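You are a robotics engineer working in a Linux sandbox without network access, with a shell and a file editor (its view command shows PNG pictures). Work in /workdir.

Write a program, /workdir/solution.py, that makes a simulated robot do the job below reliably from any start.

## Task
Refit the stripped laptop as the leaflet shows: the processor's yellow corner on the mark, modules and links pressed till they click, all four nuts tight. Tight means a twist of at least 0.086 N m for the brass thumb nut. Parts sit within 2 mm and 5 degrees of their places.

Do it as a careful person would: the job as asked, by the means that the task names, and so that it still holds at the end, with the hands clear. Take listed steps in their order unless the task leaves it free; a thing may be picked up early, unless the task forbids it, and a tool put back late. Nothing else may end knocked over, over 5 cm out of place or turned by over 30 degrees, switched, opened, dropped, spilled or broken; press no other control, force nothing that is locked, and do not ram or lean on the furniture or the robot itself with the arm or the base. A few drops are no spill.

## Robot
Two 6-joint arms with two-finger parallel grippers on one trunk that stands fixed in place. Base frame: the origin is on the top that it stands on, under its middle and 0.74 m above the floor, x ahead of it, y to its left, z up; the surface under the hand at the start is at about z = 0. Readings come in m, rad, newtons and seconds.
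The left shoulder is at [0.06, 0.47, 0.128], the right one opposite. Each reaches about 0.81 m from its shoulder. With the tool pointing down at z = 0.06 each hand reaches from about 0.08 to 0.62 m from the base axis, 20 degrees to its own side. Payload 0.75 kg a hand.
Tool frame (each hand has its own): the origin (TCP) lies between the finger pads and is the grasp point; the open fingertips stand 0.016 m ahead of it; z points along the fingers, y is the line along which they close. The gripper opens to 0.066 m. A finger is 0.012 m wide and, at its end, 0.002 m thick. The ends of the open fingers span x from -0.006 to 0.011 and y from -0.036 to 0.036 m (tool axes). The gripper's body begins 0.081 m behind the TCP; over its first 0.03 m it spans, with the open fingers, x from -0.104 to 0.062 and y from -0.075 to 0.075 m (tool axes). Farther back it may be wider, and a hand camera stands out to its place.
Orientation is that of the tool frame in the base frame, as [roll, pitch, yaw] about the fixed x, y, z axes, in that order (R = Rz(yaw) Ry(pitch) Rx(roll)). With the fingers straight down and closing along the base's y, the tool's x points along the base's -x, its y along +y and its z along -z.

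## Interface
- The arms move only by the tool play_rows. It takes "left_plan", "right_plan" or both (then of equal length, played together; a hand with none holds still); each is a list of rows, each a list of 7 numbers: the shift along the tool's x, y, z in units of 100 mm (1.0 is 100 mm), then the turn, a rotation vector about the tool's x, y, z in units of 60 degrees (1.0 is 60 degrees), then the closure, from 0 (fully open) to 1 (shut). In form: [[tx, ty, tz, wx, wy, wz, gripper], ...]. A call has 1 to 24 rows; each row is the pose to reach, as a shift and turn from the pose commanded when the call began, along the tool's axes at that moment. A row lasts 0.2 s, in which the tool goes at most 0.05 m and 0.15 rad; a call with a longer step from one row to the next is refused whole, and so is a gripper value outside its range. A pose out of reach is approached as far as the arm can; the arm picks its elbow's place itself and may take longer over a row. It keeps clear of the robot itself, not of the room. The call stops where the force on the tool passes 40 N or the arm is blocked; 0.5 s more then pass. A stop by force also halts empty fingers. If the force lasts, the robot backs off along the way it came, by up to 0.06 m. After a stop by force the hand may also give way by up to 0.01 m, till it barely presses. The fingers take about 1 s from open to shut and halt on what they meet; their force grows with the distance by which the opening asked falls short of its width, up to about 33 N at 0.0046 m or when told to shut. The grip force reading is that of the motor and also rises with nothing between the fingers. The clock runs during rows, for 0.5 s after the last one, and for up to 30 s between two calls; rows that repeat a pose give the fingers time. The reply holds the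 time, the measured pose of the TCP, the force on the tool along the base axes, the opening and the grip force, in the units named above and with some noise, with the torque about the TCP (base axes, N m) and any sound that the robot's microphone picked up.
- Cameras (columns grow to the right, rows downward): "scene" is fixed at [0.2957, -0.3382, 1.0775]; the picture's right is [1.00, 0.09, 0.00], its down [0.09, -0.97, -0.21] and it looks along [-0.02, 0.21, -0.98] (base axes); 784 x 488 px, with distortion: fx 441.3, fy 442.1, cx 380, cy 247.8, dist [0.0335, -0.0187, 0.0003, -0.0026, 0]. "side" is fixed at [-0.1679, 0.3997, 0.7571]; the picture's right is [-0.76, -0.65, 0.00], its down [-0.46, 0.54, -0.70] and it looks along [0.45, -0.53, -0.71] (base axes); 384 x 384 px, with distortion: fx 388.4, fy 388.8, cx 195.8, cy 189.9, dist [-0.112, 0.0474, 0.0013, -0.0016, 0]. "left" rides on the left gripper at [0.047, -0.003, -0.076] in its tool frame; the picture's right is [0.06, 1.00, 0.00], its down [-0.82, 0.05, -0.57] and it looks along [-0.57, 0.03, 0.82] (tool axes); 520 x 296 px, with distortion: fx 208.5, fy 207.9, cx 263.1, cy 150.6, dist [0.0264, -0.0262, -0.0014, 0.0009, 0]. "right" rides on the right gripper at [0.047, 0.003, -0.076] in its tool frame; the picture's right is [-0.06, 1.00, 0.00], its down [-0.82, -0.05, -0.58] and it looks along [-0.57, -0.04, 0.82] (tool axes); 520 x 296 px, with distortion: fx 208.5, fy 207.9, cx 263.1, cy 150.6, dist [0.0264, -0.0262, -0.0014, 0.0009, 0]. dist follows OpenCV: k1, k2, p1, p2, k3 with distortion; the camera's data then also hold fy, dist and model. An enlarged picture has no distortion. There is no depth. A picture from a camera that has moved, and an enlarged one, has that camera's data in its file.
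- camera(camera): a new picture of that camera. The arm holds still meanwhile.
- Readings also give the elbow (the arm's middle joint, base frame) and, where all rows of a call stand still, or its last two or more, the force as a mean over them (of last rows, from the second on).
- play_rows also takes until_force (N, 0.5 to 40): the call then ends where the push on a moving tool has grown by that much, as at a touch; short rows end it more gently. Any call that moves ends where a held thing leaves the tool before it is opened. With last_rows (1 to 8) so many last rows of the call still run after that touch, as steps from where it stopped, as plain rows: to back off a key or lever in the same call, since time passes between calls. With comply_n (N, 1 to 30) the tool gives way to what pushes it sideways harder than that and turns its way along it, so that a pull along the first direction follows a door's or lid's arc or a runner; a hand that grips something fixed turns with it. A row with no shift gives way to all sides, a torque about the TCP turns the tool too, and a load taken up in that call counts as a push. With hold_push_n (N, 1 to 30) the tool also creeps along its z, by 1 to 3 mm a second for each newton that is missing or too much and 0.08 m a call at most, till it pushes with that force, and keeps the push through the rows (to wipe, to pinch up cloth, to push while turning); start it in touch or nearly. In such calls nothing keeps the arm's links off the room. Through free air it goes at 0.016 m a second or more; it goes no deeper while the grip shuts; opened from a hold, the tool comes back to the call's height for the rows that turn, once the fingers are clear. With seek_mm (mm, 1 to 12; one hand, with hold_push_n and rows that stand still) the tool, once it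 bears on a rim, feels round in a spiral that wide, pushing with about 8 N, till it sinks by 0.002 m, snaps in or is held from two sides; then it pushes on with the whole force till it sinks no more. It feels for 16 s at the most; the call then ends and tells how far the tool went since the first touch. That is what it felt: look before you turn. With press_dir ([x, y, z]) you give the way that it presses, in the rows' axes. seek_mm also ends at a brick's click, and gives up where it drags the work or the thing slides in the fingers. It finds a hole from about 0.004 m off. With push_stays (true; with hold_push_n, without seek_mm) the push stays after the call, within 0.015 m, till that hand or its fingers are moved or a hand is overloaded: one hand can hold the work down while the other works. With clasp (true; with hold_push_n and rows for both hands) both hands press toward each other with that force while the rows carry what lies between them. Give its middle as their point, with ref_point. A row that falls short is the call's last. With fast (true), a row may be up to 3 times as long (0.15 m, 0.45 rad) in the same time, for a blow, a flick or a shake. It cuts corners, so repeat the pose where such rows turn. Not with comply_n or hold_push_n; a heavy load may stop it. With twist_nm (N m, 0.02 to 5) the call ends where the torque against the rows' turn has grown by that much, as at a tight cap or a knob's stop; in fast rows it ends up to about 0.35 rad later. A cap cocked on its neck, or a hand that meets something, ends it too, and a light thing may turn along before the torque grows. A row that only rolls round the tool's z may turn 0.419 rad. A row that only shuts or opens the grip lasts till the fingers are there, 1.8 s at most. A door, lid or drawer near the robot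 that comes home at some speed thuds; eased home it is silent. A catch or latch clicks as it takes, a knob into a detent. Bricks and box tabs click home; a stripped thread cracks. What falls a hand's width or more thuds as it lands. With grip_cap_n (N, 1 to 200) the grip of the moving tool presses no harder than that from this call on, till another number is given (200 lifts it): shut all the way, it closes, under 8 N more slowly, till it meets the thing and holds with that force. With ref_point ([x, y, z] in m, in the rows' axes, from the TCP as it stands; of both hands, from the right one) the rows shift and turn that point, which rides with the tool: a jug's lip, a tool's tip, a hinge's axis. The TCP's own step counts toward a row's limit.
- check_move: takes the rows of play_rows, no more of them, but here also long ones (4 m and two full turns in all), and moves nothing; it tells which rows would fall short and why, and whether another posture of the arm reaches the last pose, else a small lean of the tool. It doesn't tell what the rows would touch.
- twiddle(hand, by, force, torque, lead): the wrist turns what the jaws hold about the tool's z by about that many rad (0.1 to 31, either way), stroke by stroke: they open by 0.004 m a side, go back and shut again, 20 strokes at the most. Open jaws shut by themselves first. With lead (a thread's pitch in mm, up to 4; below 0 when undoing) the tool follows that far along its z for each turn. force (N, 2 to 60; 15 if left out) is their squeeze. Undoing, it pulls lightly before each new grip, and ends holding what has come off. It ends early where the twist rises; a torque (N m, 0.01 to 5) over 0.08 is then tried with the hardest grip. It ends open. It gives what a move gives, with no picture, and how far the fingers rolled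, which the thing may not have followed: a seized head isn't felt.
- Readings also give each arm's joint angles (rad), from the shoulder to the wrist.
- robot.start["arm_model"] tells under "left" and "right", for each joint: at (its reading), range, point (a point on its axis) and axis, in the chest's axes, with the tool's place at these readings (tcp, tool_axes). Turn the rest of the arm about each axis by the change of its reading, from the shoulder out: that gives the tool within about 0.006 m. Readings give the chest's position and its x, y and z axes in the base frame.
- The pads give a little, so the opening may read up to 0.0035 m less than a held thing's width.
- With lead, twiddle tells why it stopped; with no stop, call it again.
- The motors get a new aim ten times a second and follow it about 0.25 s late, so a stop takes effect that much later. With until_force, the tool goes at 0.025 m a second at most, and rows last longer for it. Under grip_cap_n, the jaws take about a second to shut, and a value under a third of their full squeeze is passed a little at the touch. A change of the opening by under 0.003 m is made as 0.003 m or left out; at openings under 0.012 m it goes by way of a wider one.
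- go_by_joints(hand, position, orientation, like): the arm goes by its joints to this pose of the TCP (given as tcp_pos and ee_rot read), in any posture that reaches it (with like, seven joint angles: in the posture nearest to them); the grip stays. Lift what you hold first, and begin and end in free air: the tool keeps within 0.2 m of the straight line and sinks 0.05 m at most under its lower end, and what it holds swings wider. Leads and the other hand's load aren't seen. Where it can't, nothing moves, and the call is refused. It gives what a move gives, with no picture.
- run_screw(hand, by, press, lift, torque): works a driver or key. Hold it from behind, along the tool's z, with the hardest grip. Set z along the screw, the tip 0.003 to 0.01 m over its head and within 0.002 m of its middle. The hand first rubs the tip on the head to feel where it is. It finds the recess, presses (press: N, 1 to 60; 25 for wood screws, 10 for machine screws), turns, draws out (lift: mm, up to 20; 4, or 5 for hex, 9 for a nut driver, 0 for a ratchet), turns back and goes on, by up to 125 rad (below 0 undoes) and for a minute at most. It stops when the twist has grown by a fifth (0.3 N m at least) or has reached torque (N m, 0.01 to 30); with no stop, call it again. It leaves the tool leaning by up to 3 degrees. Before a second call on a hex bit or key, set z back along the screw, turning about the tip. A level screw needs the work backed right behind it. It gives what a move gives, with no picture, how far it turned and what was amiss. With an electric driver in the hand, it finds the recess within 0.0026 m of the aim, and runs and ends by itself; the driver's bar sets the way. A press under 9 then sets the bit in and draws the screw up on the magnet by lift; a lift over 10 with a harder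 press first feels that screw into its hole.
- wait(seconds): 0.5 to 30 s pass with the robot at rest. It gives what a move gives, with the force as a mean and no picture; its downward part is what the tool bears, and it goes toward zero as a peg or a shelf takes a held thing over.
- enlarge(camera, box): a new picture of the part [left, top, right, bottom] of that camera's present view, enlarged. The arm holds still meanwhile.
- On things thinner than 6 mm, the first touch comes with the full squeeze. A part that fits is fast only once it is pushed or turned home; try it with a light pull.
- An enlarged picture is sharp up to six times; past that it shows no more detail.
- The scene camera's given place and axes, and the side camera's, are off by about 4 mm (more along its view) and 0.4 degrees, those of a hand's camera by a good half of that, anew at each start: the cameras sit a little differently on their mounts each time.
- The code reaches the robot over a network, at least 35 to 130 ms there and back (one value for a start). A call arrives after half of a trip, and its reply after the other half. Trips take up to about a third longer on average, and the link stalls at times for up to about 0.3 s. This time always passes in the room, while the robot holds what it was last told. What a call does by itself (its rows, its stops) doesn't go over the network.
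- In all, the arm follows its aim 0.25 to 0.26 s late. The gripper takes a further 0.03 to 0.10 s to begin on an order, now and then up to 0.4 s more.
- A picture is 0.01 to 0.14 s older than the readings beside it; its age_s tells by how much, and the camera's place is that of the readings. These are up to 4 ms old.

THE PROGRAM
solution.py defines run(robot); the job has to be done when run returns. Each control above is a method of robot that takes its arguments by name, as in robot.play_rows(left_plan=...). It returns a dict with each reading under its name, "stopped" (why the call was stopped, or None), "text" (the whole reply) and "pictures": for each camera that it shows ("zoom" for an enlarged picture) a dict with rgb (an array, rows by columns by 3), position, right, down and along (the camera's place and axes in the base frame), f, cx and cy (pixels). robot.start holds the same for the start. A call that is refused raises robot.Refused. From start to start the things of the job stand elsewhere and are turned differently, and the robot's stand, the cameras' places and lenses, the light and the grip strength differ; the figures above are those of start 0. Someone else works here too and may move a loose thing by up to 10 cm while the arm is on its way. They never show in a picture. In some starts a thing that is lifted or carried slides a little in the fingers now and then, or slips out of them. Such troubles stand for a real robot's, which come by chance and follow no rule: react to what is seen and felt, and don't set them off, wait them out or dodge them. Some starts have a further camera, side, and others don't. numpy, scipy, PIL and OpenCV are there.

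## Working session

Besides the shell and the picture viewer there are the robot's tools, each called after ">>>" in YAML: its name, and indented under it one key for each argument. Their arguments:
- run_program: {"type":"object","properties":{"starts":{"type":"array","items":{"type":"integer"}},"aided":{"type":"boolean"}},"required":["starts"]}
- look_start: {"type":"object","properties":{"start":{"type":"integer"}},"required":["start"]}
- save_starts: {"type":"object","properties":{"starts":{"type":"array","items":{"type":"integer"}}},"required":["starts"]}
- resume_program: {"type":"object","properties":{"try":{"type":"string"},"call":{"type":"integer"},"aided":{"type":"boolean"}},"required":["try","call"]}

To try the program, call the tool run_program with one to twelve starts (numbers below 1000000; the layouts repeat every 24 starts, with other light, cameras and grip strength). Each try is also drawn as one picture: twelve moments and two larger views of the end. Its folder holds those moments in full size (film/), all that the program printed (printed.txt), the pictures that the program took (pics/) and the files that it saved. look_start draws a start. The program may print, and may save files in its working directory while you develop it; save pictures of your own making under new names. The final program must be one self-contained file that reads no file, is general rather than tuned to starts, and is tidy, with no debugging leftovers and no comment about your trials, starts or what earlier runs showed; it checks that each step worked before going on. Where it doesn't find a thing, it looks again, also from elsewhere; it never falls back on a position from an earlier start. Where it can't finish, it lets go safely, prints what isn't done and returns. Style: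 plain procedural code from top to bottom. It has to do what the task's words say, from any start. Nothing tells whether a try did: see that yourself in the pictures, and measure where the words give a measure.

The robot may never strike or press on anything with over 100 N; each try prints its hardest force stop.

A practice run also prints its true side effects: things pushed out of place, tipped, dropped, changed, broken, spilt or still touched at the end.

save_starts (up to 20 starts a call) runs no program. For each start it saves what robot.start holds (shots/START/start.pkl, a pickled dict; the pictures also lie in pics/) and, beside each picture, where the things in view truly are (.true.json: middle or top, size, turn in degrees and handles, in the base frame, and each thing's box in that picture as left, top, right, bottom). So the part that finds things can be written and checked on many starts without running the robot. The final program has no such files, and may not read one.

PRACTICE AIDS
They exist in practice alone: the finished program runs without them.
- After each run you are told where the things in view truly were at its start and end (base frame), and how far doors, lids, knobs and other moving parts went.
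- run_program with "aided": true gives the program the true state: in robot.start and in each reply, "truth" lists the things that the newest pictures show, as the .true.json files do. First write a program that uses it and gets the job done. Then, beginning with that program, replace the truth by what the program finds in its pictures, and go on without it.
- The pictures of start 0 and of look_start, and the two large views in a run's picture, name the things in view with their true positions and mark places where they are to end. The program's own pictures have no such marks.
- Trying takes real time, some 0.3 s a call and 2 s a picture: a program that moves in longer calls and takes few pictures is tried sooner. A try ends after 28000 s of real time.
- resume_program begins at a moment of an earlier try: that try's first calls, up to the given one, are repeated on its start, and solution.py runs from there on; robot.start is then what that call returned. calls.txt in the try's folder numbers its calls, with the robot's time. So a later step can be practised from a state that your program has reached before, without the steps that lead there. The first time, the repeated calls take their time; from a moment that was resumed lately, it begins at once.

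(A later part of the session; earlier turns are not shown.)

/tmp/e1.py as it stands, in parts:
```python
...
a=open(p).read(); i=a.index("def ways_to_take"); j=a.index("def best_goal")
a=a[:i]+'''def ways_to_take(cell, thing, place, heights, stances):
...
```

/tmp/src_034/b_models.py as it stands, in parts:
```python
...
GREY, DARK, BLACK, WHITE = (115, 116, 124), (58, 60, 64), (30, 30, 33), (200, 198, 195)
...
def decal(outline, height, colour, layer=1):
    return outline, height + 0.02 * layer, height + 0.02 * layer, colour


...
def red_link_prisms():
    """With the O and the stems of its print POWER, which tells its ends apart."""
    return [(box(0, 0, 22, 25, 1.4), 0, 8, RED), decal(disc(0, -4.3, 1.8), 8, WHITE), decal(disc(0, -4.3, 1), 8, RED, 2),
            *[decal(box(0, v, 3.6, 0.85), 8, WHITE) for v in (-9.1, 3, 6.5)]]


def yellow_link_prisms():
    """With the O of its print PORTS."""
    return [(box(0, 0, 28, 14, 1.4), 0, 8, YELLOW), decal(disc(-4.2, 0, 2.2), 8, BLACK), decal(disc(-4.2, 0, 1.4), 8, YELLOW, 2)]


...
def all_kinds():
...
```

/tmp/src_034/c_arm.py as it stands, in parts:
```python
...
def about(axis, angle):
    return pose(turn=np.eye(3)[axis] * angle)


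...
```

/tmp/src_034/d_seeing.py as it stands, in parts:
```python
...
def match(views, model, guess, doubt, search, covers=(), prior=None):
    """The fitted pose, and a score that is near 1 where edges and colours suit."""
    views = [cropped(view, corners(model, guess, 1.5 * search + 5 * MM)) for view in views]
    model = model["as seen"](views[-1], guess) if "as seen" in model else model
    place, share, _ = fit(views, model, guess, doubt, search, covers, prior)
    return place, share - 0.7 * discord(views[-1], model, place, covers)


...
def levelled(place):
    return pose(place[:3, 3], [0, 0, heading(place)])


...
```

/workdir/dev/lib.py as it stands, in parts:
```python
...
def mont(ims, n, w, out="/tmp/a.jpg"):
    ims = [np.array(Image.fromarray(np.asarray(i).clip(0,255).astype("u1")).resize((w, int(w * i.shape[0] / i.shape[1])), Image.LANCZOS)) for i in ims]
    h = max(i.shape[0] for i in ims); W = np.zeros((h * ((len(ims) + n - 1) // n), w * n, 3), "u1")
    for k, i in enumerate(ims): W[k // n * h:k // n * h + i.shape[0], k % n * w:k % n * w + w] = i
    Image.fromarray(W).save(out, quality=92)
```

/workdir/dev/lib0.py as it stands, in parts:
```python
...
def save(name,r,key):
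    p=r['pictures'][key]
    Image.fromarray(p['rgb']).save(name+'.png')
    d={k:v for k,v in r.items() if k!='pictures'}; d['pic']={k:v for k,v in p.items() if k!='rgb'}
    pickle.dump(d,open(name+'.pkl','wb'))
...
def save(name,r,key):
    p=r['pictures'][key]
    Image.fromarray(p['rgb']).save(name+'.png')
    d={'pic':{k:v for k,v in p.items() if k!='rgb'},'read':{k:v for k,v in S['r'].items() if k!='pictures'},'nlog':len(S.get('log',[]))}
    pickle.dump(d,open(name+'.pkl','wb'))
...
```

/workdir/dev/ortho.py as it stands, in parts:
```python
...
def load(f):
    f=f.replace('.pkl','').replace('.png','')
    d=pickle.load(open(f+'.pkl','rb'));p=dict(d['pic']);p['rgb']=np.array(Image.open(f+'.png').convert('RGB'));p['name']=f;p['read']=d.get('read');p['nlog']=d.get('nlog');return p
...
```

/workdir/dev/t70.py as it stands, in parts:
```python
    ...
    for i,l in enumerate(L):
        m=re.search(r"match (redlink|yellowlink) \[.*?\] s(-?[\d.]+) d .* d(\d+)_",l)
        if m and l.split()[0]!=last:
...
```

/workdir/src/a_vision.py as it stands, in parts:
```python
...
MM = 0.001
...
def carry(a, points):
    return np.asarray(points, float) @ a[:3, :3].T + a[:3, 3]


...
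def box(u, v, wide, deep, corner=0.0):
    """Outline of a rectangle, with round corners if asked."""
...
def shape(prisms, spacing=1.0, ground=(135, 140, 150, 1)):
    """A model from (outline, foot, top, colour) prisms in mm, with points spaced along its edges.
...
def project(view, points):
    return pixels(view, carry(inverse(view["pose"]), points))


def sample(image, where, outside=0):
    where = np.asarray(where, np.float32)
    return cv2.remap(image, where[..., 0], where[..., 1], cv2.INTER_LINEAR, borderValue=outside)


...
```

>>> run_program:
  starts: [84,85,86,87,88,89,90,91,92,93,94,95]

```text
start 84: the program ran to its end; ended at 2481 s after 2095 calls; force stops 0; side effects: none; picture: runs/034_start84/film.png
truly, at the start (base frame, m): blower fan middle [0.394, 0.191, 0.014], turned -90.0 degrees; blue marked speaker middle [0.073, 0.111, 0.006], turned 6.0 degrees; blower fan middle [0.353, -0.492, 0.011], turned 92.0 degrees; red marked speaker middle [0.067, -0.164, 0.006], turned 133.0 degrees; processor middle [0.381, -0.356, 0.017], turned -90.0 degrees; copper heat sink middle [0.464, -0.041, 0.017], turned -90.0 degrees; purple port board middle [0.306, -0.355, 0.02], turned -90.0 degrees; flat battery middle [0.474, 0.259, 0.015], turned -90.0 degrees; memory module middle [0.393, 0.289, 0.018], turned -90.0 degrees; solid state drive middle [0.473, -0.281, 0.019], turned -90.0 degrees; memory module middle [0.331, 0.289, 0.018], turned -90.0 degrees; solid state drive middle [0.473, -0.396, 0.019], turned -90.0 degrees; radio card middle [0.269, 0.289, 0.018], turned -90.0 degrees; yellow link middle [0.513, -0.424, 0.012], turned 170.0 degrees; red link middle [0.291, -0.404, 0.012], turned 56.0 degrees; brass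 thumb nut middle [0.136, 0.155, 0.005], turned -19.0 degrees
truly, at the end (base frame, m): blower fan middle [0.366, 0.083, 0.023], turned -89.0 degrees; blue marked speaker middle [0.227, 0.095, 0.023], turned -89.0 degrees; blower fan middle [0.372, -0.156, 0.023], turned -89.0 degrees; red marked speaker middle [0.233, -0.173, 0.023], turned -89.0 degrees; processor middle [0.364, -0.036, 0.025], turned -89.0 degrees; copper heat sink middle [0.375, -0.037, 0.026], turned -89.0 degrees; purple port board middle [0.315, -0.167, 0.022], turned -89.0 degrees; flat battery middle [0.238, -0.039, 0.023], turned -89.0 degrees; memory module middle [0.313, -0.078, 0.025], turned -89.0 degrees; solid state drive middle [0.314, 0.081, 0.027], turned -88.0 degrees; memory module middle [0.312, 0.002, 0.025], turned -89.0 degrees; solid state drive middle [0.276, 0.081, 0.027], turned -89.0 degrees; radio card middle [0.273, -0.159, 0.025], turned -89.0 degrees; yellow link middle [0.314, -0.134, 0.027], turned -91.0 degrees; red link middle [0.272, -0.039, 0.027], turned -88.0 degrees; brass thumb nut middle [0.229, 0.061, 0.034], turned 18.0 degrees
All parts are fitted.

start 85: the program ran to its end; ended at 2486 s after 1990 calls; force stops 0; side effects: none; picture: runs/034_start85/film.png
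truly, at the start (base frame, m): blower fan middle [0.394, 0.191, 0.014], turned -90.0 degrees; blue marked speaker middle [0.279, 0.221, 0.014], turned -73.0 degrees; blower fan middle [0.3, -0.496, 0.011], turned -76.0 degrees; red marked speaker middle [0.194, -0.313, 0.014], turned -176.0 degrees; processor middle [0.381, -0.356, 0.017], turned -90.0 degrees; copper heat sink middle [0.464, -0.041, 0.017], turned -90.0 degrees; purple port board middle [0.306, -0.355, 0.02], turned -90.0 degrees; flat battery middle [0.474, 0.259, 0.015], turned -90.0 degrees; memory module middle [0.393, 0.289, 0.018], turned -90.0 degrees; solid state drive middle [0.473, -0.281, 0.019], turned -90.0 degrees; memory module middle [0.331, 0.289, 0.018], turned -90.0 degrees; solid state drive middle [0.473, -0.396, 0.019], turned -90.0 degrees; radio card middle [0.269, 0.289, 0.018], turned -90.0 degrees; yellow link middle [0.498, -0.387, 0.012], turned -4.0 degrees; red link middle [0.401, -0.467, 0.012], turned -146.0 degrees; brass thumb nut middle [0.186, 0.23, 0.013], turned -104.0 degrees
truly, at the end (base frame, m): blower fan middle [0.373, 0.08, 0.023], turned -90.0 degrees; blue marked speaker middle [0.234, 0.094, 0.023], turned -90.0 degrees; blower fan middle [0.373, -0.16, 0.023], turned -90.0 degrees; red marked speaker middle [0.233, -0.173, 0.023], turned -90.0 degrees; processor middle [0.368, -0.04, 0.025], turned -90.0 degrees; copper heat sink middle [0.379, -0.041, 0.026], turned -90.0 degrees; purple port board middle [0.315, -0.169, 0.022], turned -91.0 degrees; flat battery middle [0.241, -0.04, 0.023], turned -90.0 degrees; memory module middle [0.316, -0.08, 0.025], turned -90.0 degrees; solid state drive middle [0.321, 0.079, 0.027], turned -90.0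 degrees; memory module middle [0.317, 0.0, 0.025], turned -90.0 degrees; solid state drive middle [0.283, 0.079, 0.027], turned -90.0 degrees; radio card middle [0.274, -0.16, 0.025], turned -90.0 degrees; yellow link middle [0.315, -0.136, 0.027], turned -90.0 degrees; red link middle [0.276, -0.04, 0.027], turned -90.0 degrees; brass thumb nut middle [0.235, -0.141, 0.034], turned 67.0 degrees
All parts are fitted.

start 86: the program ran to its end; ended at 2499 s after 1929 calls; force stops 0; side effects: none; picture: runs/034_start86/film.png
truly, at the start (base frame, m): blower fan middle [0.352, 0.206, 0.014], turned -77.0 degrees; blue marked speaker middle [0.22, 0.239, 0.014], turned -63.0 degrees; blower fan middle [0.398, -0.259, 0.014], turned 100.0 degrees; red marked speaker middle [0.236, -0.256, 0.014], turned 9.0 degrees; processor middle [0.381, -0.356, 0.017], turned -90.0 degrees; copper heat sink middle [0.464, -0.041, 0.017], turned -90.0 degrees; purple port board middle [0.306, -0.355, 0.02], turned -90.0 degrees; flat battery middle [0.474, 0.259, 0.015], turned -90.0 degrees; memory module middle [0.393, 0.289, 0.018], turned -90.0 degrees; solid state drive middle [0.473, -0.281, 0.019], turned -90.0 degrees; memory module middle [0.331, 0.289, 0.018], turned -90.0 degrees; solid state drive middle [0.473, -0.396, 0.019], turned -90.0 degrees; radio card middle [0.269, 0.289, 0.018], turned -90.0 degrees; yellow link middle [0.54, -0.415, 0.004], turned 18.0 degrees; red link middle [0.239, -0.453, 0.012], turned -34.0 degrees; brass thumb nut middle [0.159, 0.063, 0.005], turned -5.0 degrees
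truly, at the end (base frame, m): blower fan middle [0.373, 0.078, 0.023], turned -90.0 degrees; blue marked speaker middle [0.234, 0.092, 0.023], turned -90.0 degrees; blower fan middle [0.373, -0.161, 0.023], turned -90.0 degrees; red marked speaker middle [0.233, -0.175, 0.023], turned -90.0 degrees; processor middle [0.368, -0.041, 0.025], turned -90.0 degrees; copper heat sink middle [0.379, -0.042, 0.026], turned -90.0 degrees; purple port board middle [0.315, -0.17, 0.022], turned -91.0 degrees; flat battery middle [0.241, -0.042, 0.023], turned -90.0 degrees; memory module middle [0.316, -0.081, 0.025], turned -90.0 degrees; solid state drive middle [0.32, 0.078, 0.027], turned -90.0 degrees; memory module middle [0.316, -0.001, 0.025], turned -90.0 degrees; solid state drive middle [0.282, 0.078, 0.027], turned -90.0 degrees; radio card middle [0.274, -0.161, 0.025], turned -90.0 degrees; yellow link middle [0.315, -0.137, 0.027], turned -90.0 degrees; red link middle [0.276, -0.041, 0.027], turned -90.0 degrees; brass thumb nut middle [0.351, -0.074, 0.034], turned -177.0 degrees
All parts are fitted.

start 87: the program ran to its end; ended at 2349 s after 1866 calls; force stops 0; side effects: none; picture: runs/034_start87/film.png
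truly, at the start (base frame, m): blower fan middle [0.394, 0.191, 0.014], turned -90.0 degrees; blue marked speaker middle [0.036, 0.232, 0.006], turned -19.0 degrees; blower fan middle [0.337, -0.252, 0.014], turned 11.0 degrees; red marked speaker middle [0.075, -0.269, 0.006], turned -107.0 degrees; processor middle [0.381, -0.356, 0.017], turned -90.0 degrees; copper heat sink middle [0.464, -0.041, 0.017], turned -90.0 degrees; purple port board middle [0.306, -0.355, 0.02], turned -90.0 degrees; flat battery middle [0.474, 0.259, 0.015], turned -90.0 degrees; memory module middle [0.393, 0.289, 0.018], turned -90.0 degrees; solid state drive middle [0.473, -0.281, 0.019], turned -90.0 degrees; memory module middle [0.331, 0.289, 0.018], turned -90.0 degrees; solid state drive middle [0.473, -0.396, 0.019], turned -90.0 degrees; radio card middle [0.269, 0.289, 0.018], turned -90.0 degrees; yellow link middle [0.427, -0.458, 0.012], turned -10.0 degrees; red link middle [0.23, -0.42, 0.012], turned 87.0 degrees; brass thumb nut middle [0.243, 0.176, 0.013], turned 84.0 degrees
truly, at the end (base frame, m): blower fan middle [0.373, 0.079, 0.023], turned -91.0 degrees; blue marked speaker middle [0.233, 0.094, 0.023], turned -90.0 degrees; blower fan middle [0.372, -0.161, 0.023], turned -90.0 degrees; red marked speaker middle [0.232, -0.174, 0.023], turned -90.0 degrees; processor middle [0.367, -0.04, 0.025], turned -90.0 degrees; copper heat sink middle [0.378, -0.041, 0.026], turned -90.0 degrees; purple port board middle [0.314, -0.17, 0.022], turned -91.0 degrees; flat battery middle [0.241, -0.04, 0.023], turned -90.0 degrees; memory module middle [0.316, -0.08, 0.025], turned -90.0 degrees; solid state drive middle [0.32, 0.079, 0.027], turned -91.0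 degrees; memory module middle [0.316, 0.0, 0.025], turned -90.0 degrees; solid state drive middle [0.282, 0.079, 0.027], turned -90.0 degrees; radio card middle [0.273, -0.16, 0.025], turned -90.0 degrees; yellow link middle [0.314, -0.136, 0.027], turned -90.0 degrees; red link middle [0.276, -0.04, 0.027], turned -90.0 degrees; brass thumb nut middle [0.351, -0.007, 0.034], turned 174.0 degrees
All parts are fitted.

start 88: the program ran to its end; ended at 2479 s after 1968 calls; force stops 0; side effects: none; picture: runs/034_start88/film.png
truly, at the start (base frame, m): blower fan middle [0.394, 0.091, 0.014], turned -90.0 degrees; blue marked speaker middle [0.064, 0.14, 0.006], turned -116.0 degrees; blower fan middle [0.395, -0.373, 0.014], turned -90.0 degrees; red marked speaker middle [0.213, -0.353, 0.014], turned 159.0 degrees; processor middle [0.381, -0.456, 0.017], turned -90.0 degrees; copper heat sink middle [0.464, -0.141, 0.017], turned -90.0 degrees; purple port board middle [0.306, -0.455, 0.02], turned -90.0 degrees; flat battery middle [0.474, 0.159, 0.015], turned -90.0 degrees; memory module middle [0.393, 0.189, 0.018], turned -90.0 degrees; solid state drive middle [0.473, -0.381, 0.019], turned -90.0 degrees; memory module middle [0.331, 0.189, 0.018], turned -90.0 degrees; solid state drive middle [0.473, -0.496, 0.019], turned -90.0 degrees; radio card middle [0.269, 0.189, 0.018], turned -90.0 degrees; yellow link middle [0.4, -0.542, 0.012], turned -169.0 degrees; red link middle [0.45, -0.56, 0.012], turned -116.0 degrees; brass thumb nut middle [0.13, 0.039, 0.005], turned -75.0 degrees
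truly, at the end (base frame, m): blower fan middle [0.372, -0.021, 0.023], turned -90.0 degrees; blue marked speaker middle [0.233, -0.007, 0.023], turned -90.0 degrees; blower fan middle [0.372, -0.262, 0.023], turned -90.0 degrees; red marked speaker middle [0.233, -0.275, 0.023], turned -90.0 degrees; processor middle [0.368, -0.141, 0.025], turned -90.0 degrees; copper heat sink middle [0.379, -0.142, 0.026], turned -90.0 degrees; purple port board middle [0.315, -0.271, 0.022], turned -90.0 degrees; flat battery middle [0.241, -0.142, 0.023], turned -90.0 degrees; memory module middle [0.316, -0.181, 0.025], turned -91.0 degrees; solid state drive middle [0.32, -0.022, 0.027], turned -90.0 degrees; memory module middle [0.316, -0.101, 0.025], turned -90.0 degrees; solid state drive middle [0.282, -0.022, 0.027], turned -90.0 degrees; radio card middle [0.274, -0.261, 0.025], turned -90.0 degrees; yellow link middle [0.315, -0.237, 0.027], turned -90.0 degrees; red link middle [0.276, -0.141, 0.027], turned -90.0 degrees; brass thumb nut middle [0.351, -0.108, 0.034], turned 165.0 degrees
All parts are fitted.

start 89: the program ran to its end; ended at 2477 s after 1912 calls; force stops 0; side effects: none; picture: runs/034_start89/film.png
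truly, at the start (base frame, m): blower fan middle [0.394, 0.191, 0.014], turned -90.0 degrees; blue marked speaker middle [0.097, 0.006, 0.006], turned 36.0 degrees; blower fan middle [0.28, -0.433, 0.014], turned -98.0 degrees; red marked speaker middle [0.184, -0.32, 0.014], turned 173.0 degrees; processor middle [0.381, -0.356, 0.017], turned -90.0 degrees; copper heat sink middle [0.464, -0.041, 0.017], turned -90.0 degrees; purple port board middle [0.306, -0.355, 0.02], turned -90.0 degrees; flat battery middle [0.474, 0.259, 0.015], turned -90.0 degrees; memory module middle [0.393, 0.289, 0.018], turned -90.0 degrees; solid state drive middle [0.473, -0.281, 0.019], turned -90.0 degrees; memory module middle [0.331, 0.289, 0.018], turned -90.0 degrees; solid state drive middle [0.473, -0.396, 0.019], turned -90.0 degrees; radio card middle [0.269, 0.289, 0.018], turned -90.0 degrees; yellow link middle [0.531, -0.317, 0.004], turned 11.0 degrees; red link middle [0.497, -0.345, 0.012], turned 103.0 degrees; brass thumb nut middle [0.262, 0.181, 0.013], turned -50.0 degrees
truly, at the end (base frame, m): blower fan middle [0.373, 0.079, 0.023], turned -90.0 degrees; blue marked speaker middle [0.234, 0.094, 0.023], turned -90.0 degrees; blower fan middle [0.373, -0.161, 0.023], turned -90.0 degrees; red marked speaker middle [0.233, -0.174, 0.023], turned -90.0 degrees; processor middle [0.368, -0.04, 0.025], turned -90.0 degrees; copper heat sink middle [0.379, -0.041, 0.026], turned -90.0 degrees; purple port board middle [0.316, -0.17, 0.022], turned -90.0 degrees; flat battery middle [0.242, -0.041, 0.023], turned -90.0 degrees; memory module middle [0.316, -0.081, 0.025], turned -91.0 degrees; solid state drive middle [0.321, 0.078, 0.027], turned -91.0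 degrees; memory module middle [0.317, -0.001, 0.025], turned -90.0 degrees; solid state drive middle [0.283, 0.078, 0.027], turned -90.0 degrees; radio card middle [0.274, -0.161, 0.025], turned -90.0 degrees; yellow link middle [0.315, -0.137, 0.027], turned -91.0 degrees; red link middle [0.277, -0.041, 0.027], turned -90.0 degrees; brass thumb nut middle [0.352, -0.008, 0.034], turned 57.0 degrees
All parts are fitted.

start 90: the program ran to its end; ended at 2592 s after 2057 calls; force stops 0; side effects: none; picture: runs/034_start90/film.png
truly, at the start (base frame, m): blower fan middle [0.394, 0.191, 0.014], turned -90.0 degrees; blue marked speaker middle [0.198, 0.263, 0.014], turned -32.0 degrees; blower fan middle [0.394, -0.273, 0.014], turned -90.0 degrees; red marked speaker middle [0.256, -0.241, 0.014], turned 85.0 degrees; processor middle [0.381, -0.356, 0.017], turned -90.0 degrees; copper heat sink middle [0.464, -0.041, 0.017], turned -90.0 degrees; purple port board middle [0.306, -0.355, 0.02], turned -90.0 degrees; flat battery middle [0.474, 0.259, 0.015], turned -90.0 degrees; memory module middle [0.393, 0.289, 0.018], turned -90.0 degrees; solid state drive middle [0.473, -0.281, 0.019], turned -90.0 degrees; memory module middle [0.331, 0.289, 0.018], turned -90.0 degrees; solid state drive middle [0.473, -0.396, 0.019], turned -90.0 degrees; radio card middle [0.269, 0.289, 0.018], turned -90.0 degrees; yellow link middle [0.438, -0.45, 0.012], turned 49.0 degrees; red link middle [0.265, -0.488, 0.004], turned 174.0 degrees; brass thumb nut middle [0.14, 0.068, 0.005], turned -38.0 degrees
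truly, at the end (base frame, m): blower fan middle [0.373, 0.08, 0.023], turned -90.0 degrees; blue marked speaker middle [0.234, 0.093, 0.023], turned -90.0 degrees; blower fan middle [0.373, -0.16, 0.023], turned -90.0 degrees; red marked speaker middle [0.234, -0.174, 0.023], turned -90.0 degrees; processor middle [0.368, -0.04, 0.025], turned -90.0 degrees; copper heat sink middle [0.379, -0.041, 0.026], turned -90.0 degrees; purple port board middle [0.316, -0.169, 0.022], turned -90.0 degrees; flat battery middle [0.241, -0.041, 0.023], turned -90.0 degrees; memory module middle [0.316, -0.081, 0.025], turned -90.0 degrees; solid state drive middle [0.321, 0.078, 0.027], turned -90.0 degrees; memory module middle [0.316, -0.001, 0.025], turned -90.0 degrees; solid state drive middle [0.283, 0.078, 0.027], turned -90.0 degrees; radio card middle [0.274, -0.161, 0.025], turned -90.0 degrees; yellow link middle [0.315, -0.137, 0.027], turned -90.0 degrees; red link middle [0.276, -0.041, 0.027], turned -90.0 degrees; brass thumb nut middle [0.351, -0.008, 0.034], turned 154.0 degrees
All parts are fitted.

start 91: the program ran to its end; ended at 2576 s after 2020 calls; force stops 0; side effects: none; picture: runs/034_start91/film.png
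truly, at the start (base frame, m): blower fan middle [0.356, 0.204, 0.014], turned -160.0 degrees; blue marked speaker middle [0.187, 0.305, 0.015], turned -91.0 degrees; blower fan middle [0.25, -0.448, 0.014], turned -88.0 degrees; red marked speaker middle [0.3, -0.23, 0.014], turned 84.0 degrees; processor middle [0.381, -0.356, 0.017], turned -90.0 degrees; copper heat sink middle [0.464, -0.041, 0.017], turned -90.0 degrees; purple port board middle [0.306, -0.355, 0.02], turned -90.0 degrees; flat battery middle [0.539, 0.274, 0.013], turned -3.0 degrees; memory module middle [0.393, 0.289, 0.018], turned -90.0 degrees; solid state drive middle [0.473, -0.281, 0.019], turned -90.0 degrees; memory module middle [0.331, 0.289, 0.018], turned -90.0 degrees; solid state drive middle [0.473, -0.396, 0.019], turned -90.0 degrees; radio card middle [0.269, 0.289, 0.018], turned -90.0 degrees; yellow link middle [0.397, -0.495, 0.004], turned 133.0 degrees; red link middle [0.361, -0.432, 0.012], turned -123.0 degrees; brass thumb nut middle [0.118, 0.164, 0.005], turned 107.0 degrees
truly, at the end (base frame, m): blower fan middle [0.373, 0.08, 0.023], turned -90.0 degrees; blue marked speaker middle [0.234, 0.093, 0.023], turned -90.0 degrees; blower fan middle [0.373, -0.16, 0.023], turned -90.0 degrees; red marked speaker middle [0.233, -0.174, 0.023], turned -90.0 degrees; processor middle [0.368, -0.04, 0.025], turned -90.0 degrees; copper heat sink middle [0.379, -0.041, 0.026], turned -90.0 degrees; purple port board middle [0.316, -0.17, 0.022], turned -90.0 degrees; flat battery middle [0.241, -0.041, 0.023], turned -90.0 degrees; memory module middle [0.316, -0.08, 0.025], turned -89.0 degrees; solid state drive middle [0.32, 0.079, 0.027], turned -90.0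 degrees; memory module middle [0.316, 0.0, 0.025], turned -90.0 degrees; solid state drive middle [0.282, 0.079, 0.027], turned -90.0 degrees; radio card middle [0.274, -0.16, 0.025], turned -90.0 degrees; yellow link middle [0.315, -0.136, 0.027], turned -89.0 degrees; red link middle [0.276, -0.04, 0.027], turned -90.0 degrees; brass thumb nut middle [0.235, 0.061, 0.034], turned 170.0 degrees
All parts are fitted.

start 92: the program ran to its end; ended at 2560 s after 2017 calls; force stops 0; side effects: none; picture: runs/034_start92/film.png
truly, at the start (base frame, m): blower fan middle [0.394, 0.191, 0.014], turned -90.0 degrees; blue marked speaker middle [0.193, 0.298, 0.014], turned 0.0 degrees; blower fan middle [0.365, -0.273, 0.014], turned 93.0 degrees; red marked speaker middle [0.293, -0.258, 0.014], turned -90.0 degrees; processor middle [0.381, -0.356, 0.017], turned -90.0 degrees; copper heat sink middle [0.464, -0.041, 0.017], turned -90.0 degrees; purple port board middle [0.306, -0.355, 0.02], turned -90.0 degrees; flat battery middle [0.474, 0.259, 0.015], turned -90.0 degrees; memory module middle [0.393, 0.289, 0.018], turned -90.0 degrees; solid state drive middle [0.473, -0.281, 0.019], turned -90.0 degrees; memory module middle [0.331, 0.289, 0.018], turned -90.0 degrees; solid state drive middle [0.473, -0.396, 0.019], turned -90.0 degrees; radio card middle [0.269, 0.289, 0.018], turned -90.0 degrees; yellow link middle [0.294, -0.491, 0.004], turned -19.0 degrees; red link middle [0.537, -0.29, 0.004], turned -17.0 degrees; brass thumb nut middle [0.284, 0.203, 0.013], turned -55.0 degrees
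truly, at the end (base frame, m): blower fan middle [0.372, 0.08, 0.023], turned -90.0 degrees; blue marked speaker middle [0.233, 0.092, 0.023], turned -90.0 degrees; blower fan middle [0.373, -0.161, 0.023], turned -90.0 degrees; red marked speaker middle [0.234, -0.175, 0.023], turned -91.0 degrees; processor middle [0.368, -0.04, 0.025], turned -90.0 degrees; copper heat sink middle [0.379, -0.041, 0.026], turned -90.0 degrees; purple port board middle [0.315, -0.17, 0.022], turned -90.0 degrees; flat battery middle [0.241, -0.041, 0.023], turned -90.0 degrees; memory module middle [0.316, -0.081, 0.025], turned -90.0 degrees; solid state drive middle [0.32, 0.078, 0.027], turned -90.0 degrees; memory module middle [0.316, -0.001, 0.025], turned -90.0 degrees; solid state drive middle [0.282, 0.078, 0.027], turned -90.0 degrees; radio card middle [0.274, -0.161, 0.025], turned -90.0 degrees; yellow link middle [0.315, -0.137, 0.027], turned -90.0 degrees; red link middle [0.276, -0.041, 0.027], turned -90.0 degrees; brass thumb nut middle [0.351, -0.008, 0.034], turned 22.0 degrees
All parts are fitted.

start 93: the program ran to its end; ended at 2999 s after 2347 calls; force stops 0; side effects: none; picture: runs/034_start93/film.png
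truly, at the start (base frame, m): blower fan middle [0.394, 0.241, 0.014], turned -90.0 degrees; blue marked speaker middle [0.02, 0.143, 0.006], turned 86.0 degrees; blower fan middle [0.394, -0.223, 0.014], turned -90.0 degrees; red marked speaker middle [0.089, -0.213, 0.006], turned 168.0 degrees; processor middle [0.381, -0.306, 0.017], turned -90.0 degrees; copper heat sink middle [0.464, 0.009, 0.017], turned -90.0 degrees; purple port board middle [0.306, -0.305, 0.02], turned -90.0 degrees; flat battery middle [0.474, 0.309, 0.015], turned -90.0 degrees; memory module middle [0.393, 0.339, 0.018], turned -90.0 degrees; solid state drive middle [0.473, -0.231, 0.019], turned -90.0 degrees; memory module middle [0.331, 0.339, 0.018], turned -90.0 degrees; solid state drive middle [0.473, -0.346, 0.019], turned -90.0 degrees; radio card middle [0.269, 0.339, 0.018], turned -90.0 degrees; yellow link middle [0.298, -0.413, 0.012], turned -62.0 degrees; red link middle [0.45, -0.417, 0.012], turned -154.0 degrees; brass thumb nut middle [0.289, 0.251, 0.013], turned -65.0 degrees
truly, at the end (base frame, m): blower fan middle [0.371, 0.132, 0.023], turned -90.0 degrees; blue marked speaker middle [0.232, 0.144, 0.023], turned -90.0 degrees; blower fan middle [0.373, -0.108, 0.023], turned -90.0 degrees; red marked speaker middle [0.233, -0.122, 0.023], turned -90.0 degrees; processor middle [0.367, 0.012, 0.025], turned -90.0 degrees; copper heat sink middle [0.378, 0.011, 0.026], turned -90.0 degrees; purple port board middle [0.315, -0.118, 0.022], turned -90.0 degrees; flat battery middle [0.241, 0.011, 0.023], turned -90.0 degrees; memory module middle [0.316, -0.028, 0.025], turned -89.0 degrees; solid state drive middle [0.319, 0.131, 0.027], turned -90.0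 degrees; memory module middle [0.315, 0.052, 0.025], turned -90.0 degrees; solid state drive middle [0.281, 0.13, 0.027], turned -90.0 degrees; radio card middle [0.274, -0.109, 0.025], turned -91.0 degrees; yellow link middle [0.315, -0.084, 0.027], turned -89.0 degrees; red link middle [0.275, 0.011, 0.027], turned -89.0 degrees; brass thumb nut middle [0.35, -0.021, 0.034], turned 9.0 degrees
All parts are fitted.

start 94: the program ran to its end; ended at 2471 s after 2035 calls; force stops 0; side effects: none; picture: runs/034_start94/film.png
truly, at the start (base frame, m): blower fan middle [0.394, 0.191, 0.014], turned -90.0 degrees; blue marked speaker middle [0.2, 0.188, 0.014], turned -99.0 degrees; blower fan middle [0.4, -0.493, 0.011], turned 18.0 degrees; red marked speaker middle [0.099, -0.055, 0.006], turned -151.0 degrees; processor middle [0.381, -0.356, 0.017], turned -90.0 degrees; copper heat sink middle [0.464, -0.041, 0.017], turned -90.0 degrees; purple port board middle [0.306, -0.355, 0.02], turned -90.0 degrees; flat battery middle [0.474, 0.259, 0.015], turned -90.0 degrees; memory module middle [0.393, 0.289, 0.018], turned -90.0 degrees; solid state drive middle [0.473, -0.281, 0.019], turned -90.0 degrees; memory module middle [0.331, 0.289, 0.018], turned -90.0 degrees; solid state drive middle [0.473, -0.396, 0.019], turned -90.0 degrees; radio card middle [0.269, 0.289, 0.018], turned -90.0 degrees; yellow link middle [0.483, -0.49, 0.004], turned 167.0 degrees; red link middle [0.511, -0.265, 0.012], turned 174.0 degrees; brass thumb nut middle [0.288, 0.192, 0.013], turned 109.0 degrees
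truly, at the end (base frame, m): blower fan middle [0.373, 0.079, 0.023], turned -90.0 degrees; blue marked speaker middle [0.234, 0.092, 0.023], turned -90.0 degrees; blower fan middle [0.374, -0.16, 0.023], turned -90.0 degrees; red marked speaker middle [0.235, -0.175, 0.023], turned -90.0 degrees; processor middle [0.368, -0.04, 0.025], turned -90.0 degrees; copper heat sink middle [0.38, -0.041, 0.026], turned -90.0 degrees; purple port board middle [0.317, -0.169, 0.022], turned -90.0 degrees; flat battery middle [0.242, -0.041, 0.023], turned -90.0 degrees; memory module middle [0.317, -0.081, 0.025], turned -90.0 degrees; solid state drive middle [0.321, 0.078, 0.027], turned -90.0 degrees; memory module middle [0.317, -0.001, 0.025], turned -90.0 degrees; solid state drive middle [0.283, 0.078, 0.027], turned -90.0 degrees; radio card middle [0.276, -0.161, 0.025], turned -91.0 degrees; yellow link middle [0.317, -0.137, 0.027], turned 90.0 degrees; red link middle [0.277, -0.041, 0.027], turned -89.0 degrees; brass thumb nut middle [0.352, -0.007, 0.034], turned 137.0 degrees
All parts are fitted.

start 95: the program ran to its end; ended at 2426 s after 1944 calls; force stops 0; side effects: none; picture: runs/034_start95/film.png
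truly, at the start (base frame, m): blower fan middle [0.358, 0.155, 0.014], turned -75.0 degrees; blue marked speaker middle [0.194, 0.247, 0.014], turned 16.0 degrees; blower fan middle [0.325, -0.481, 0.014], turned -155.0 degrees; red marked speaker middle [0.293, -0.308, 0.014], turned -90.0 degrees; processor middle [0.381, -0.406, 0.017], turned -90.0 degrees; copper heat sink middle [0.464, -0.091, 0.017], turned -90.0 degrees; purple port board middle [0.306, -0.405, 0.02], turned -90.0 degrees; flat battery middle [0.541, 0.229, 0.013], turned 9.0 degrees; memory module middle [0.393, 0.239, 0.018], turned -90.0 degrees; solid state drive middle [0.473, -0.331, 0.019], turned -90.0 degrees; memory module middle [0.331, 0.239, 0.018], turned -90.0 degrees; solid state drive middle [0.473, -0.446, 0.019], turned -90.0 degrees; radio card middle [0.269, 0.239, 0.018], turned -90.0 degrees; yellow link middle [0.199, -0.452, 0.012], turned 9.0 degrees; red link middle [0.509, -0.389, 0.012], turned 9.0 degrees; brass thumb nut middle [0.033, 0.084, 0.005], turned 57.0 degrees
truly, at the end (base frame, m): blower fan middle [0.374, 0.029, 0.023], turned -90.0 degrees; blue marked speaker middle [0.235, 0.044, 0.023], turned -90.0 degrees; blower fan middle [0.374, -0.21, 0.023], turned -90.0 degrees; red marked speaker middle [0.234, -0.224, 0.023], turned -90.0 degrees; processor middle [0.369, -0.09, 0.025], turned -90.0 degrees; copper heat sink middle [0.38, -0.091, 0.026], turned -90.0 degrees; purple port board middle [0.316, -0.219, 0.022], turned -90.0 degrees; flat battery middle [0.242, -0.091, 0.023], turned -90.0 degrees; memory module middle [0.317, -0.131, 0.025], turned -91.0 degrees; solid state drive middle [0.321, 0.028, 0.027], turned -91.0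 degrees; memory module middle [0.317, -0.051, 0.025], turned -90.0 degrees; solid state drive middle [0.283, 0.029, 0.027], turned -90.0 degrees; radio card middle [0.275, -0.21, 0.025], turned -90.0 degrees; yellow link middle [0.316, -0.187, 0.027], turned -90.0 degrees; red link middle [0.277, -0.09, 0.027], turned -90.0 degrees; brass thumb nut middle [0.236, 0.011, 0.034], turned 89.0 degrees
All parts are fitted.
```

```bash
cd /workdir; ls runs/034_start94 runs/034_start94/film; ls runs/034_start94/pics | wc -l; ls runs/034_start94/pics | tail -4; tail -5 runs/034_start94/calls.txt | cut -c1-300; cp solution.py /tmp/solution_034.py; for d in runs/034_*; do echo "$d $(date -u -r $d/calls.txt +%H:%M) left-the-tool $(grep -c 'left the tool' $d/calls.txt) snap $(grep -c snap $d/calls.txt) thud $(grep -c thud $d/calls.txt)"; done
```

```text
runs/034_start94:
calls.txt
film
film.png
pics
printed.txt
solution.py

runs/034_start94/film:
00_0s.png
01_85s.png
02_140s.png
03_238s.png
04_372s.png
05_572s.png
06_846s.png
07_1041s.png
08_1288s.png
09_1669s.png
10_2056s.png
11_2471s.png
376
861_zoom.json
861_zoom.png
863_zoom.json
863_zoom.png
2031 2465.3 s enlarge
2032 2468.7 s play_rows
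2033 2469.5 s go_by_joints
2034 2470.2 s play_rows
2035 2471.0 s go_by_joints
runs/034_start84 00:00 left-the-tool 0 snap 0 thud 0
runs/034_start85 00:00 left-the-tool 0 snap 0 thud 0
runs/034_start86 00:00 left-the-tool 0 snap 0 thud 0
runs/034_start87 00:00 left-the-tool 0 snap 0 thud 0
runs/034_start88 00:00 left-the-tool 0 snap 0 thud 0
runs/034_start89 00:00 left-the-tool 0 snap 0 thud 0
runs/034_start90 00:00 left-the-tool 0 snap 0 thud 0
runs/034_start91 00:00 left-the-tool 0 snap 0 thud 0
runs/034_start92 00:00 left-the-tool 0 snap 0 thud 0
runs/034_start93 00:00 left-the-tool 0 snap 0 thud 0
runs/034_start94 00:00 left-the-tool 0 snap 0 thud 0
runs/034_start95 00:00 left-the-tool 0 snap 0 thud 0
```

View /workdir/runs/034_start94/film.png

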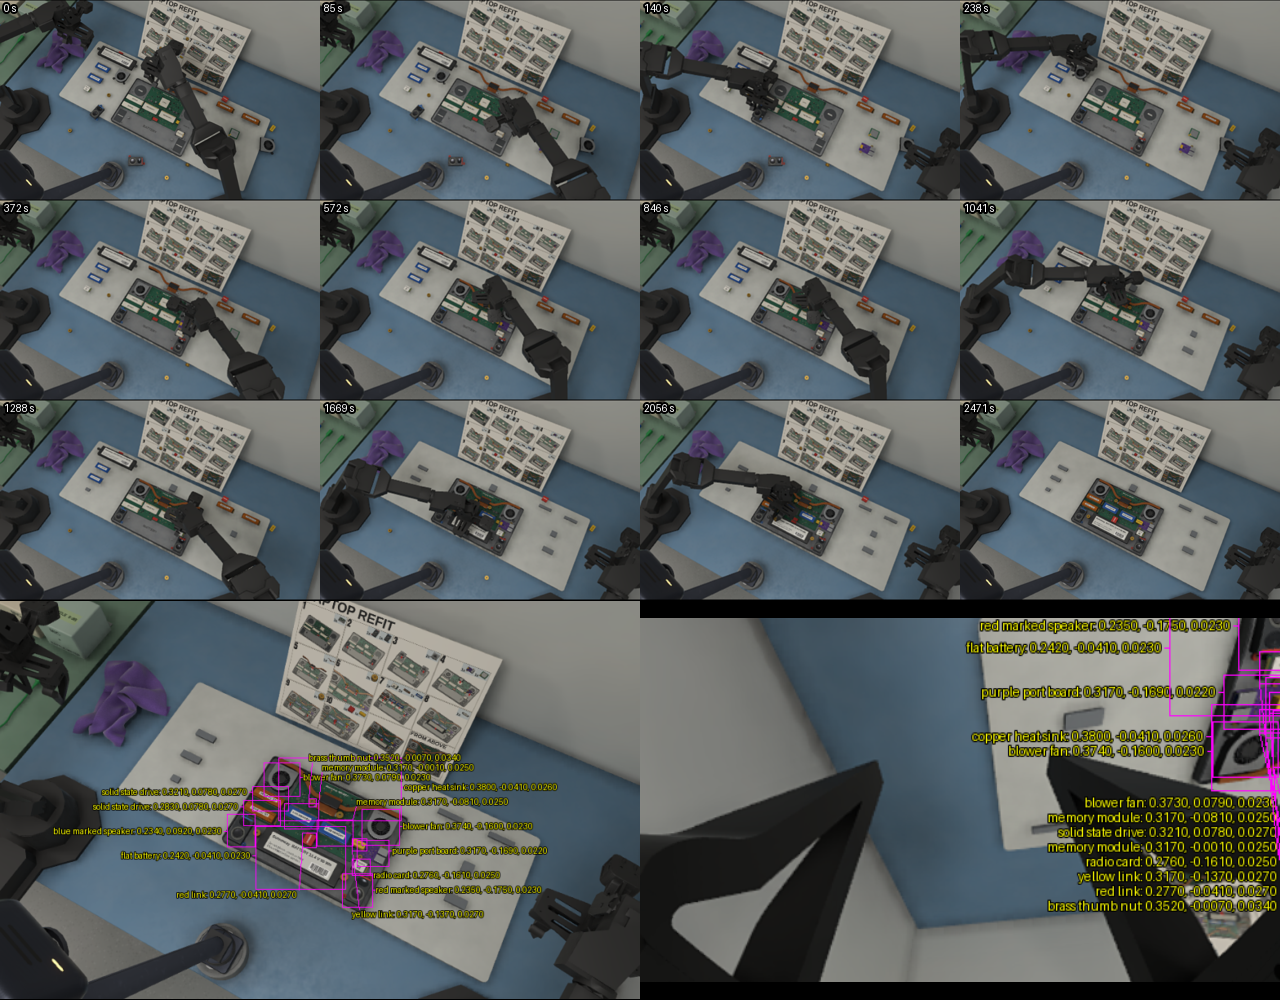

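```bash
cd /workdir && python - <<'E'
exec(open("dev/lib.py").read())
fs=sorted(glob.glob("runs/034_start94/pics/*_zoom.png"),key=lambda f:int(f.split("/")[-1].split("_")[0]))
print(len(fs),[f.split("/")[-1] for f in fs[-12:]])
mont([np.array(Image.open(f).convert("RGB")) for f in fs[-9:]],3,520)
E
```

```text
184 ['2018_zoom.png', '2032_zoom.png', '2034_zoom.png', '2041_zoom.png', '2045_zoom.png', '2061_zoom.png', '2063_zoom.png', '2077_zoom.png', '2079_zoom.png', '2083_zoom.png', '2098_zoom.png', '2100_zoom.png']
```

View /tmp/a.jpg

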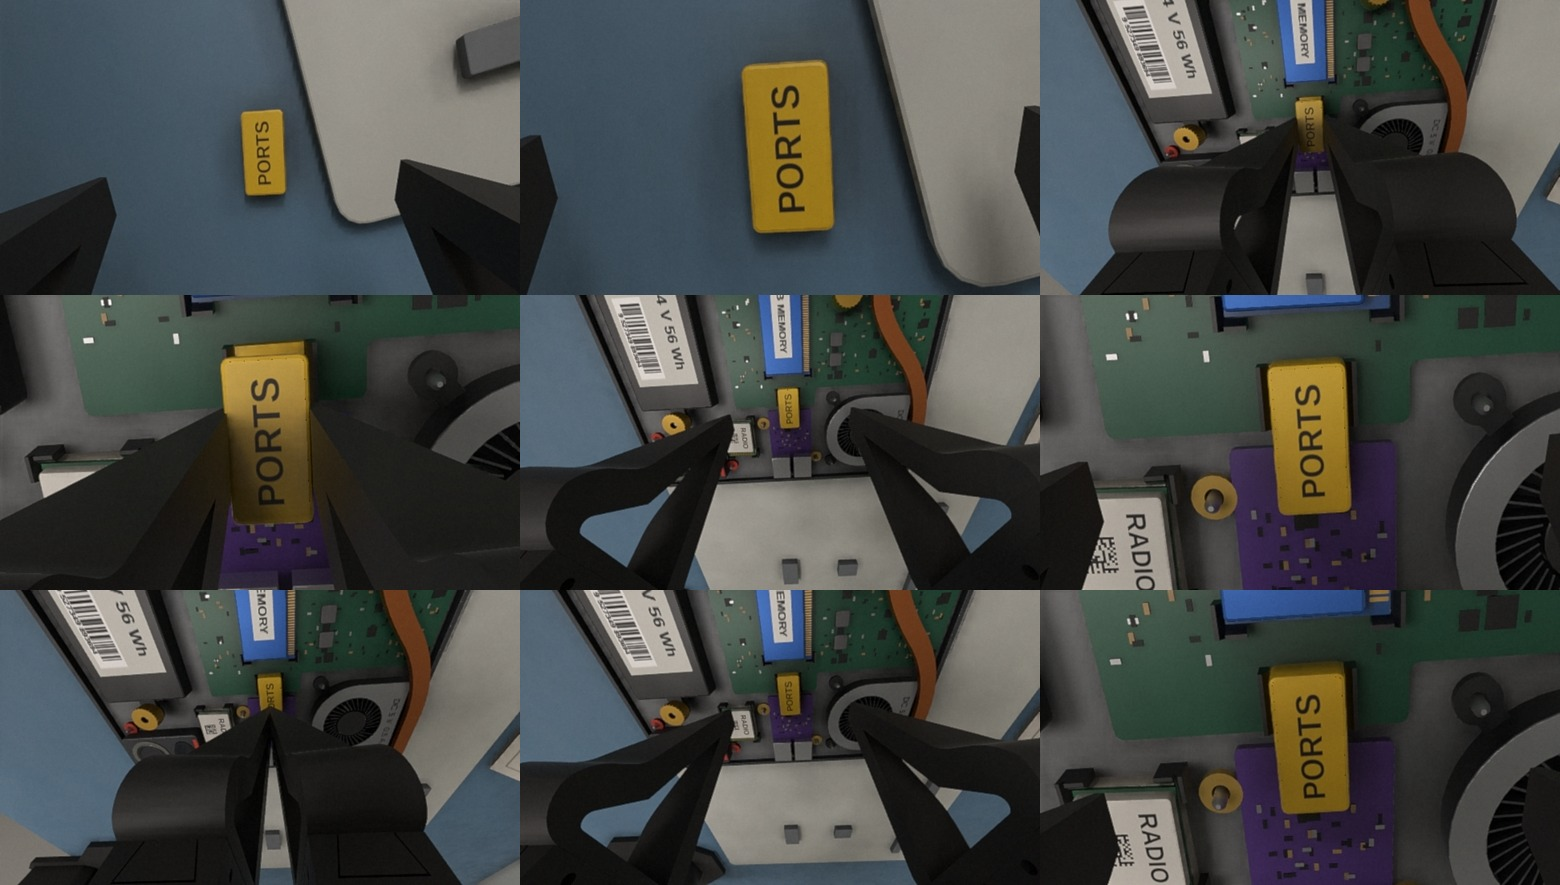

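```bash
cd /workdir && cat > dev/t82.py <<'E'
exec(open("dev/lib.py").read())
K=all_kinds()
ims=[]
for name,tag,w,h in (("yellow link","yellowlink",16,9),("red link","redlink",13,14)):
    acc=[]
    for f in sorted(glob.glob(f"runs/029_*/d*_{tag}.pkl")+glob.glob(f"runs/031_*/d*_{tag}.pkl")):
        d=pickle.load(open(f,"rb")); v=d["view"]; T=d["T"]
        u,vv=np.meshgrid(np.arange(-w,w+.01,.05),np.arange(h,-h-.01,-.05))
        im=sample(v["rgb"].astype(np.float32),project(v,carry(T,np.stack([u,vv,0*u+8],-1)*MM)))
        acc.append(im/np.median(im[...,0])*170)
    m=np.median(acc,0); print(len(acc)); m=m.clip(0,255).astype("u1").copy()
    for x in range(-w,w+1):
        if x%2==0: cv2.line(m,(int((x+w)*20),0),(int((x+w)*20),12 if x else 30),(0,255,255),1); cv2.putText(m,str(x),(int((x+w)*20)-8,44),0,.35,(0,255,255))
    for y in range(-h,h+1):
        if y%2==0: cv2.line(m,(0,int((h-y)*20)),(12,int((h-y)*20)),(0,255,255),1); cv2.putText(m,str(y),(14,int((h-y)*20)+4),0,.35,(0,255,255))
    ims.append(m)
W=np.zeros((561,641+521,3),"u1"); W[:361,:641]=ims[0]; W[:,641:]=ims[1]; Image.fromarray(W).save("/tmp/a.jpg",quality=95)
E
python dev/t82.py
```

```text
153
130
```

View /tmp/a.jpg

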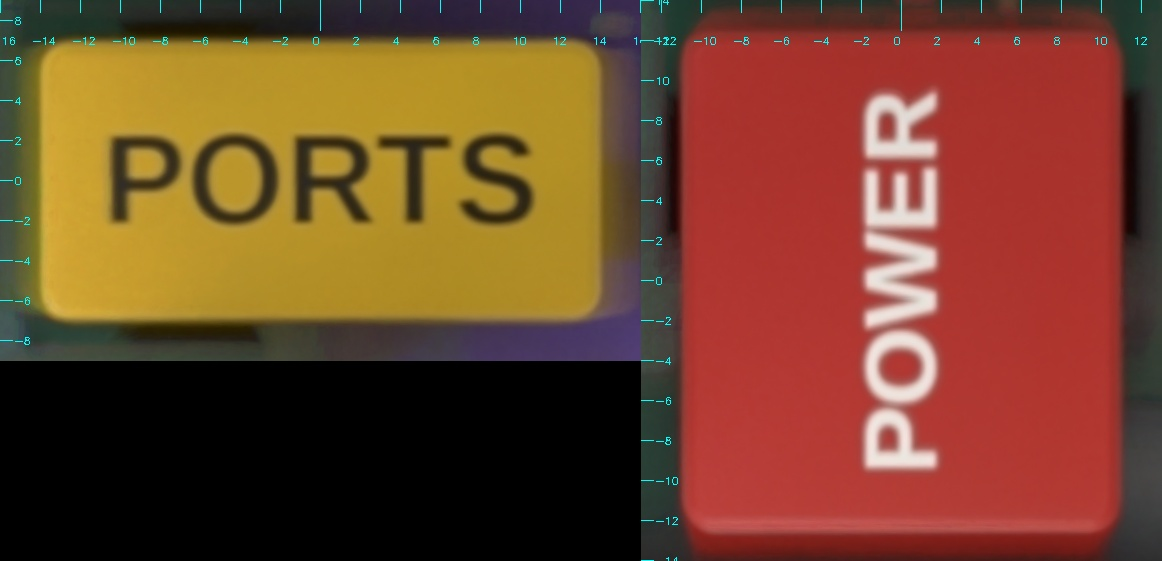

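```bash
cd /workdir && cat > dev/t83.py <<'E'
exec(open("dev/lib.py").read())
K=all_kinds()
base=yellow_link_prisms()[:3]
Y={"old":base,"stems":base+[decal(box(u,0.05,0.9,4.3),8,BLACK) for u in (-10.05,-0.85,4.7)],
   "stemsT":base+[decal(box(u,0.05,0.9,4.3),8,BLACK) for u in (-10.05,-0.85,4.7)]+[decal(box(4.7,1.85,3.6,0.75),8,BLACK)]}
R={"old":red_link_prisms()}
for tag,models,name in (("ryellowlink",Y,"yellow link"),("rredlink",R,"red link")):
  fs=sorted(glob.glob(f"runs/027_*/d*_{tag}.pkl")+glob.glob(f"runs/029_*/d*_{tag}.pkl")+glob.glob(f"runs/031_*/d*_{tag}.pkl"))
  for mn,pr in models.items():
    m=shape(pr,0.6); out=[]
    for f in fs:
        d=pickle.load(open(f,"rb")); v=dict(d["view"],rgb=d["view"]["rgb"].astype(np.float32)); T=levelled(d["T"])
        s=[match([v],m,T@about(2,a),[.003,.003,.006,.005,.005,.15],.003)[1] for a in (0,np.pi)]
        if max(s)>0.45: out.append((s[0],s[0]-s[1]))
    o=np.array(out); print(name,mn,len(o),"score %.2f min %.2f"%(o[:,0].mean(),o[:,0].min()),"margins",np.sort(100*o[:,1]).round(0).astype(int))
E
python dev/t83.py
```

```text
yellow link old 31 score 0.63 min 0.47 margins [-1  1  4  4  5  5  5  7  7  8  8  8  9  9  9  9  9  9 11 11 11 11 12 13 13 13 17 17 17 20 23]
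yellow link stems 8 score 0.52 min 0.47 margins [25 27 29 29 29 30 32 34]
yellow link stemsT 4 score 0.49 min 0.48 margins [27 29 30 30]
red link old 33 score 0.73 min 0.54 margins [ 9  9 11 14 16 18 18 18 18 19 19 19 19 20 20 21 21 21 21 21 22 22 22 22 23 24 25 26 27 27 28 30 33]
```

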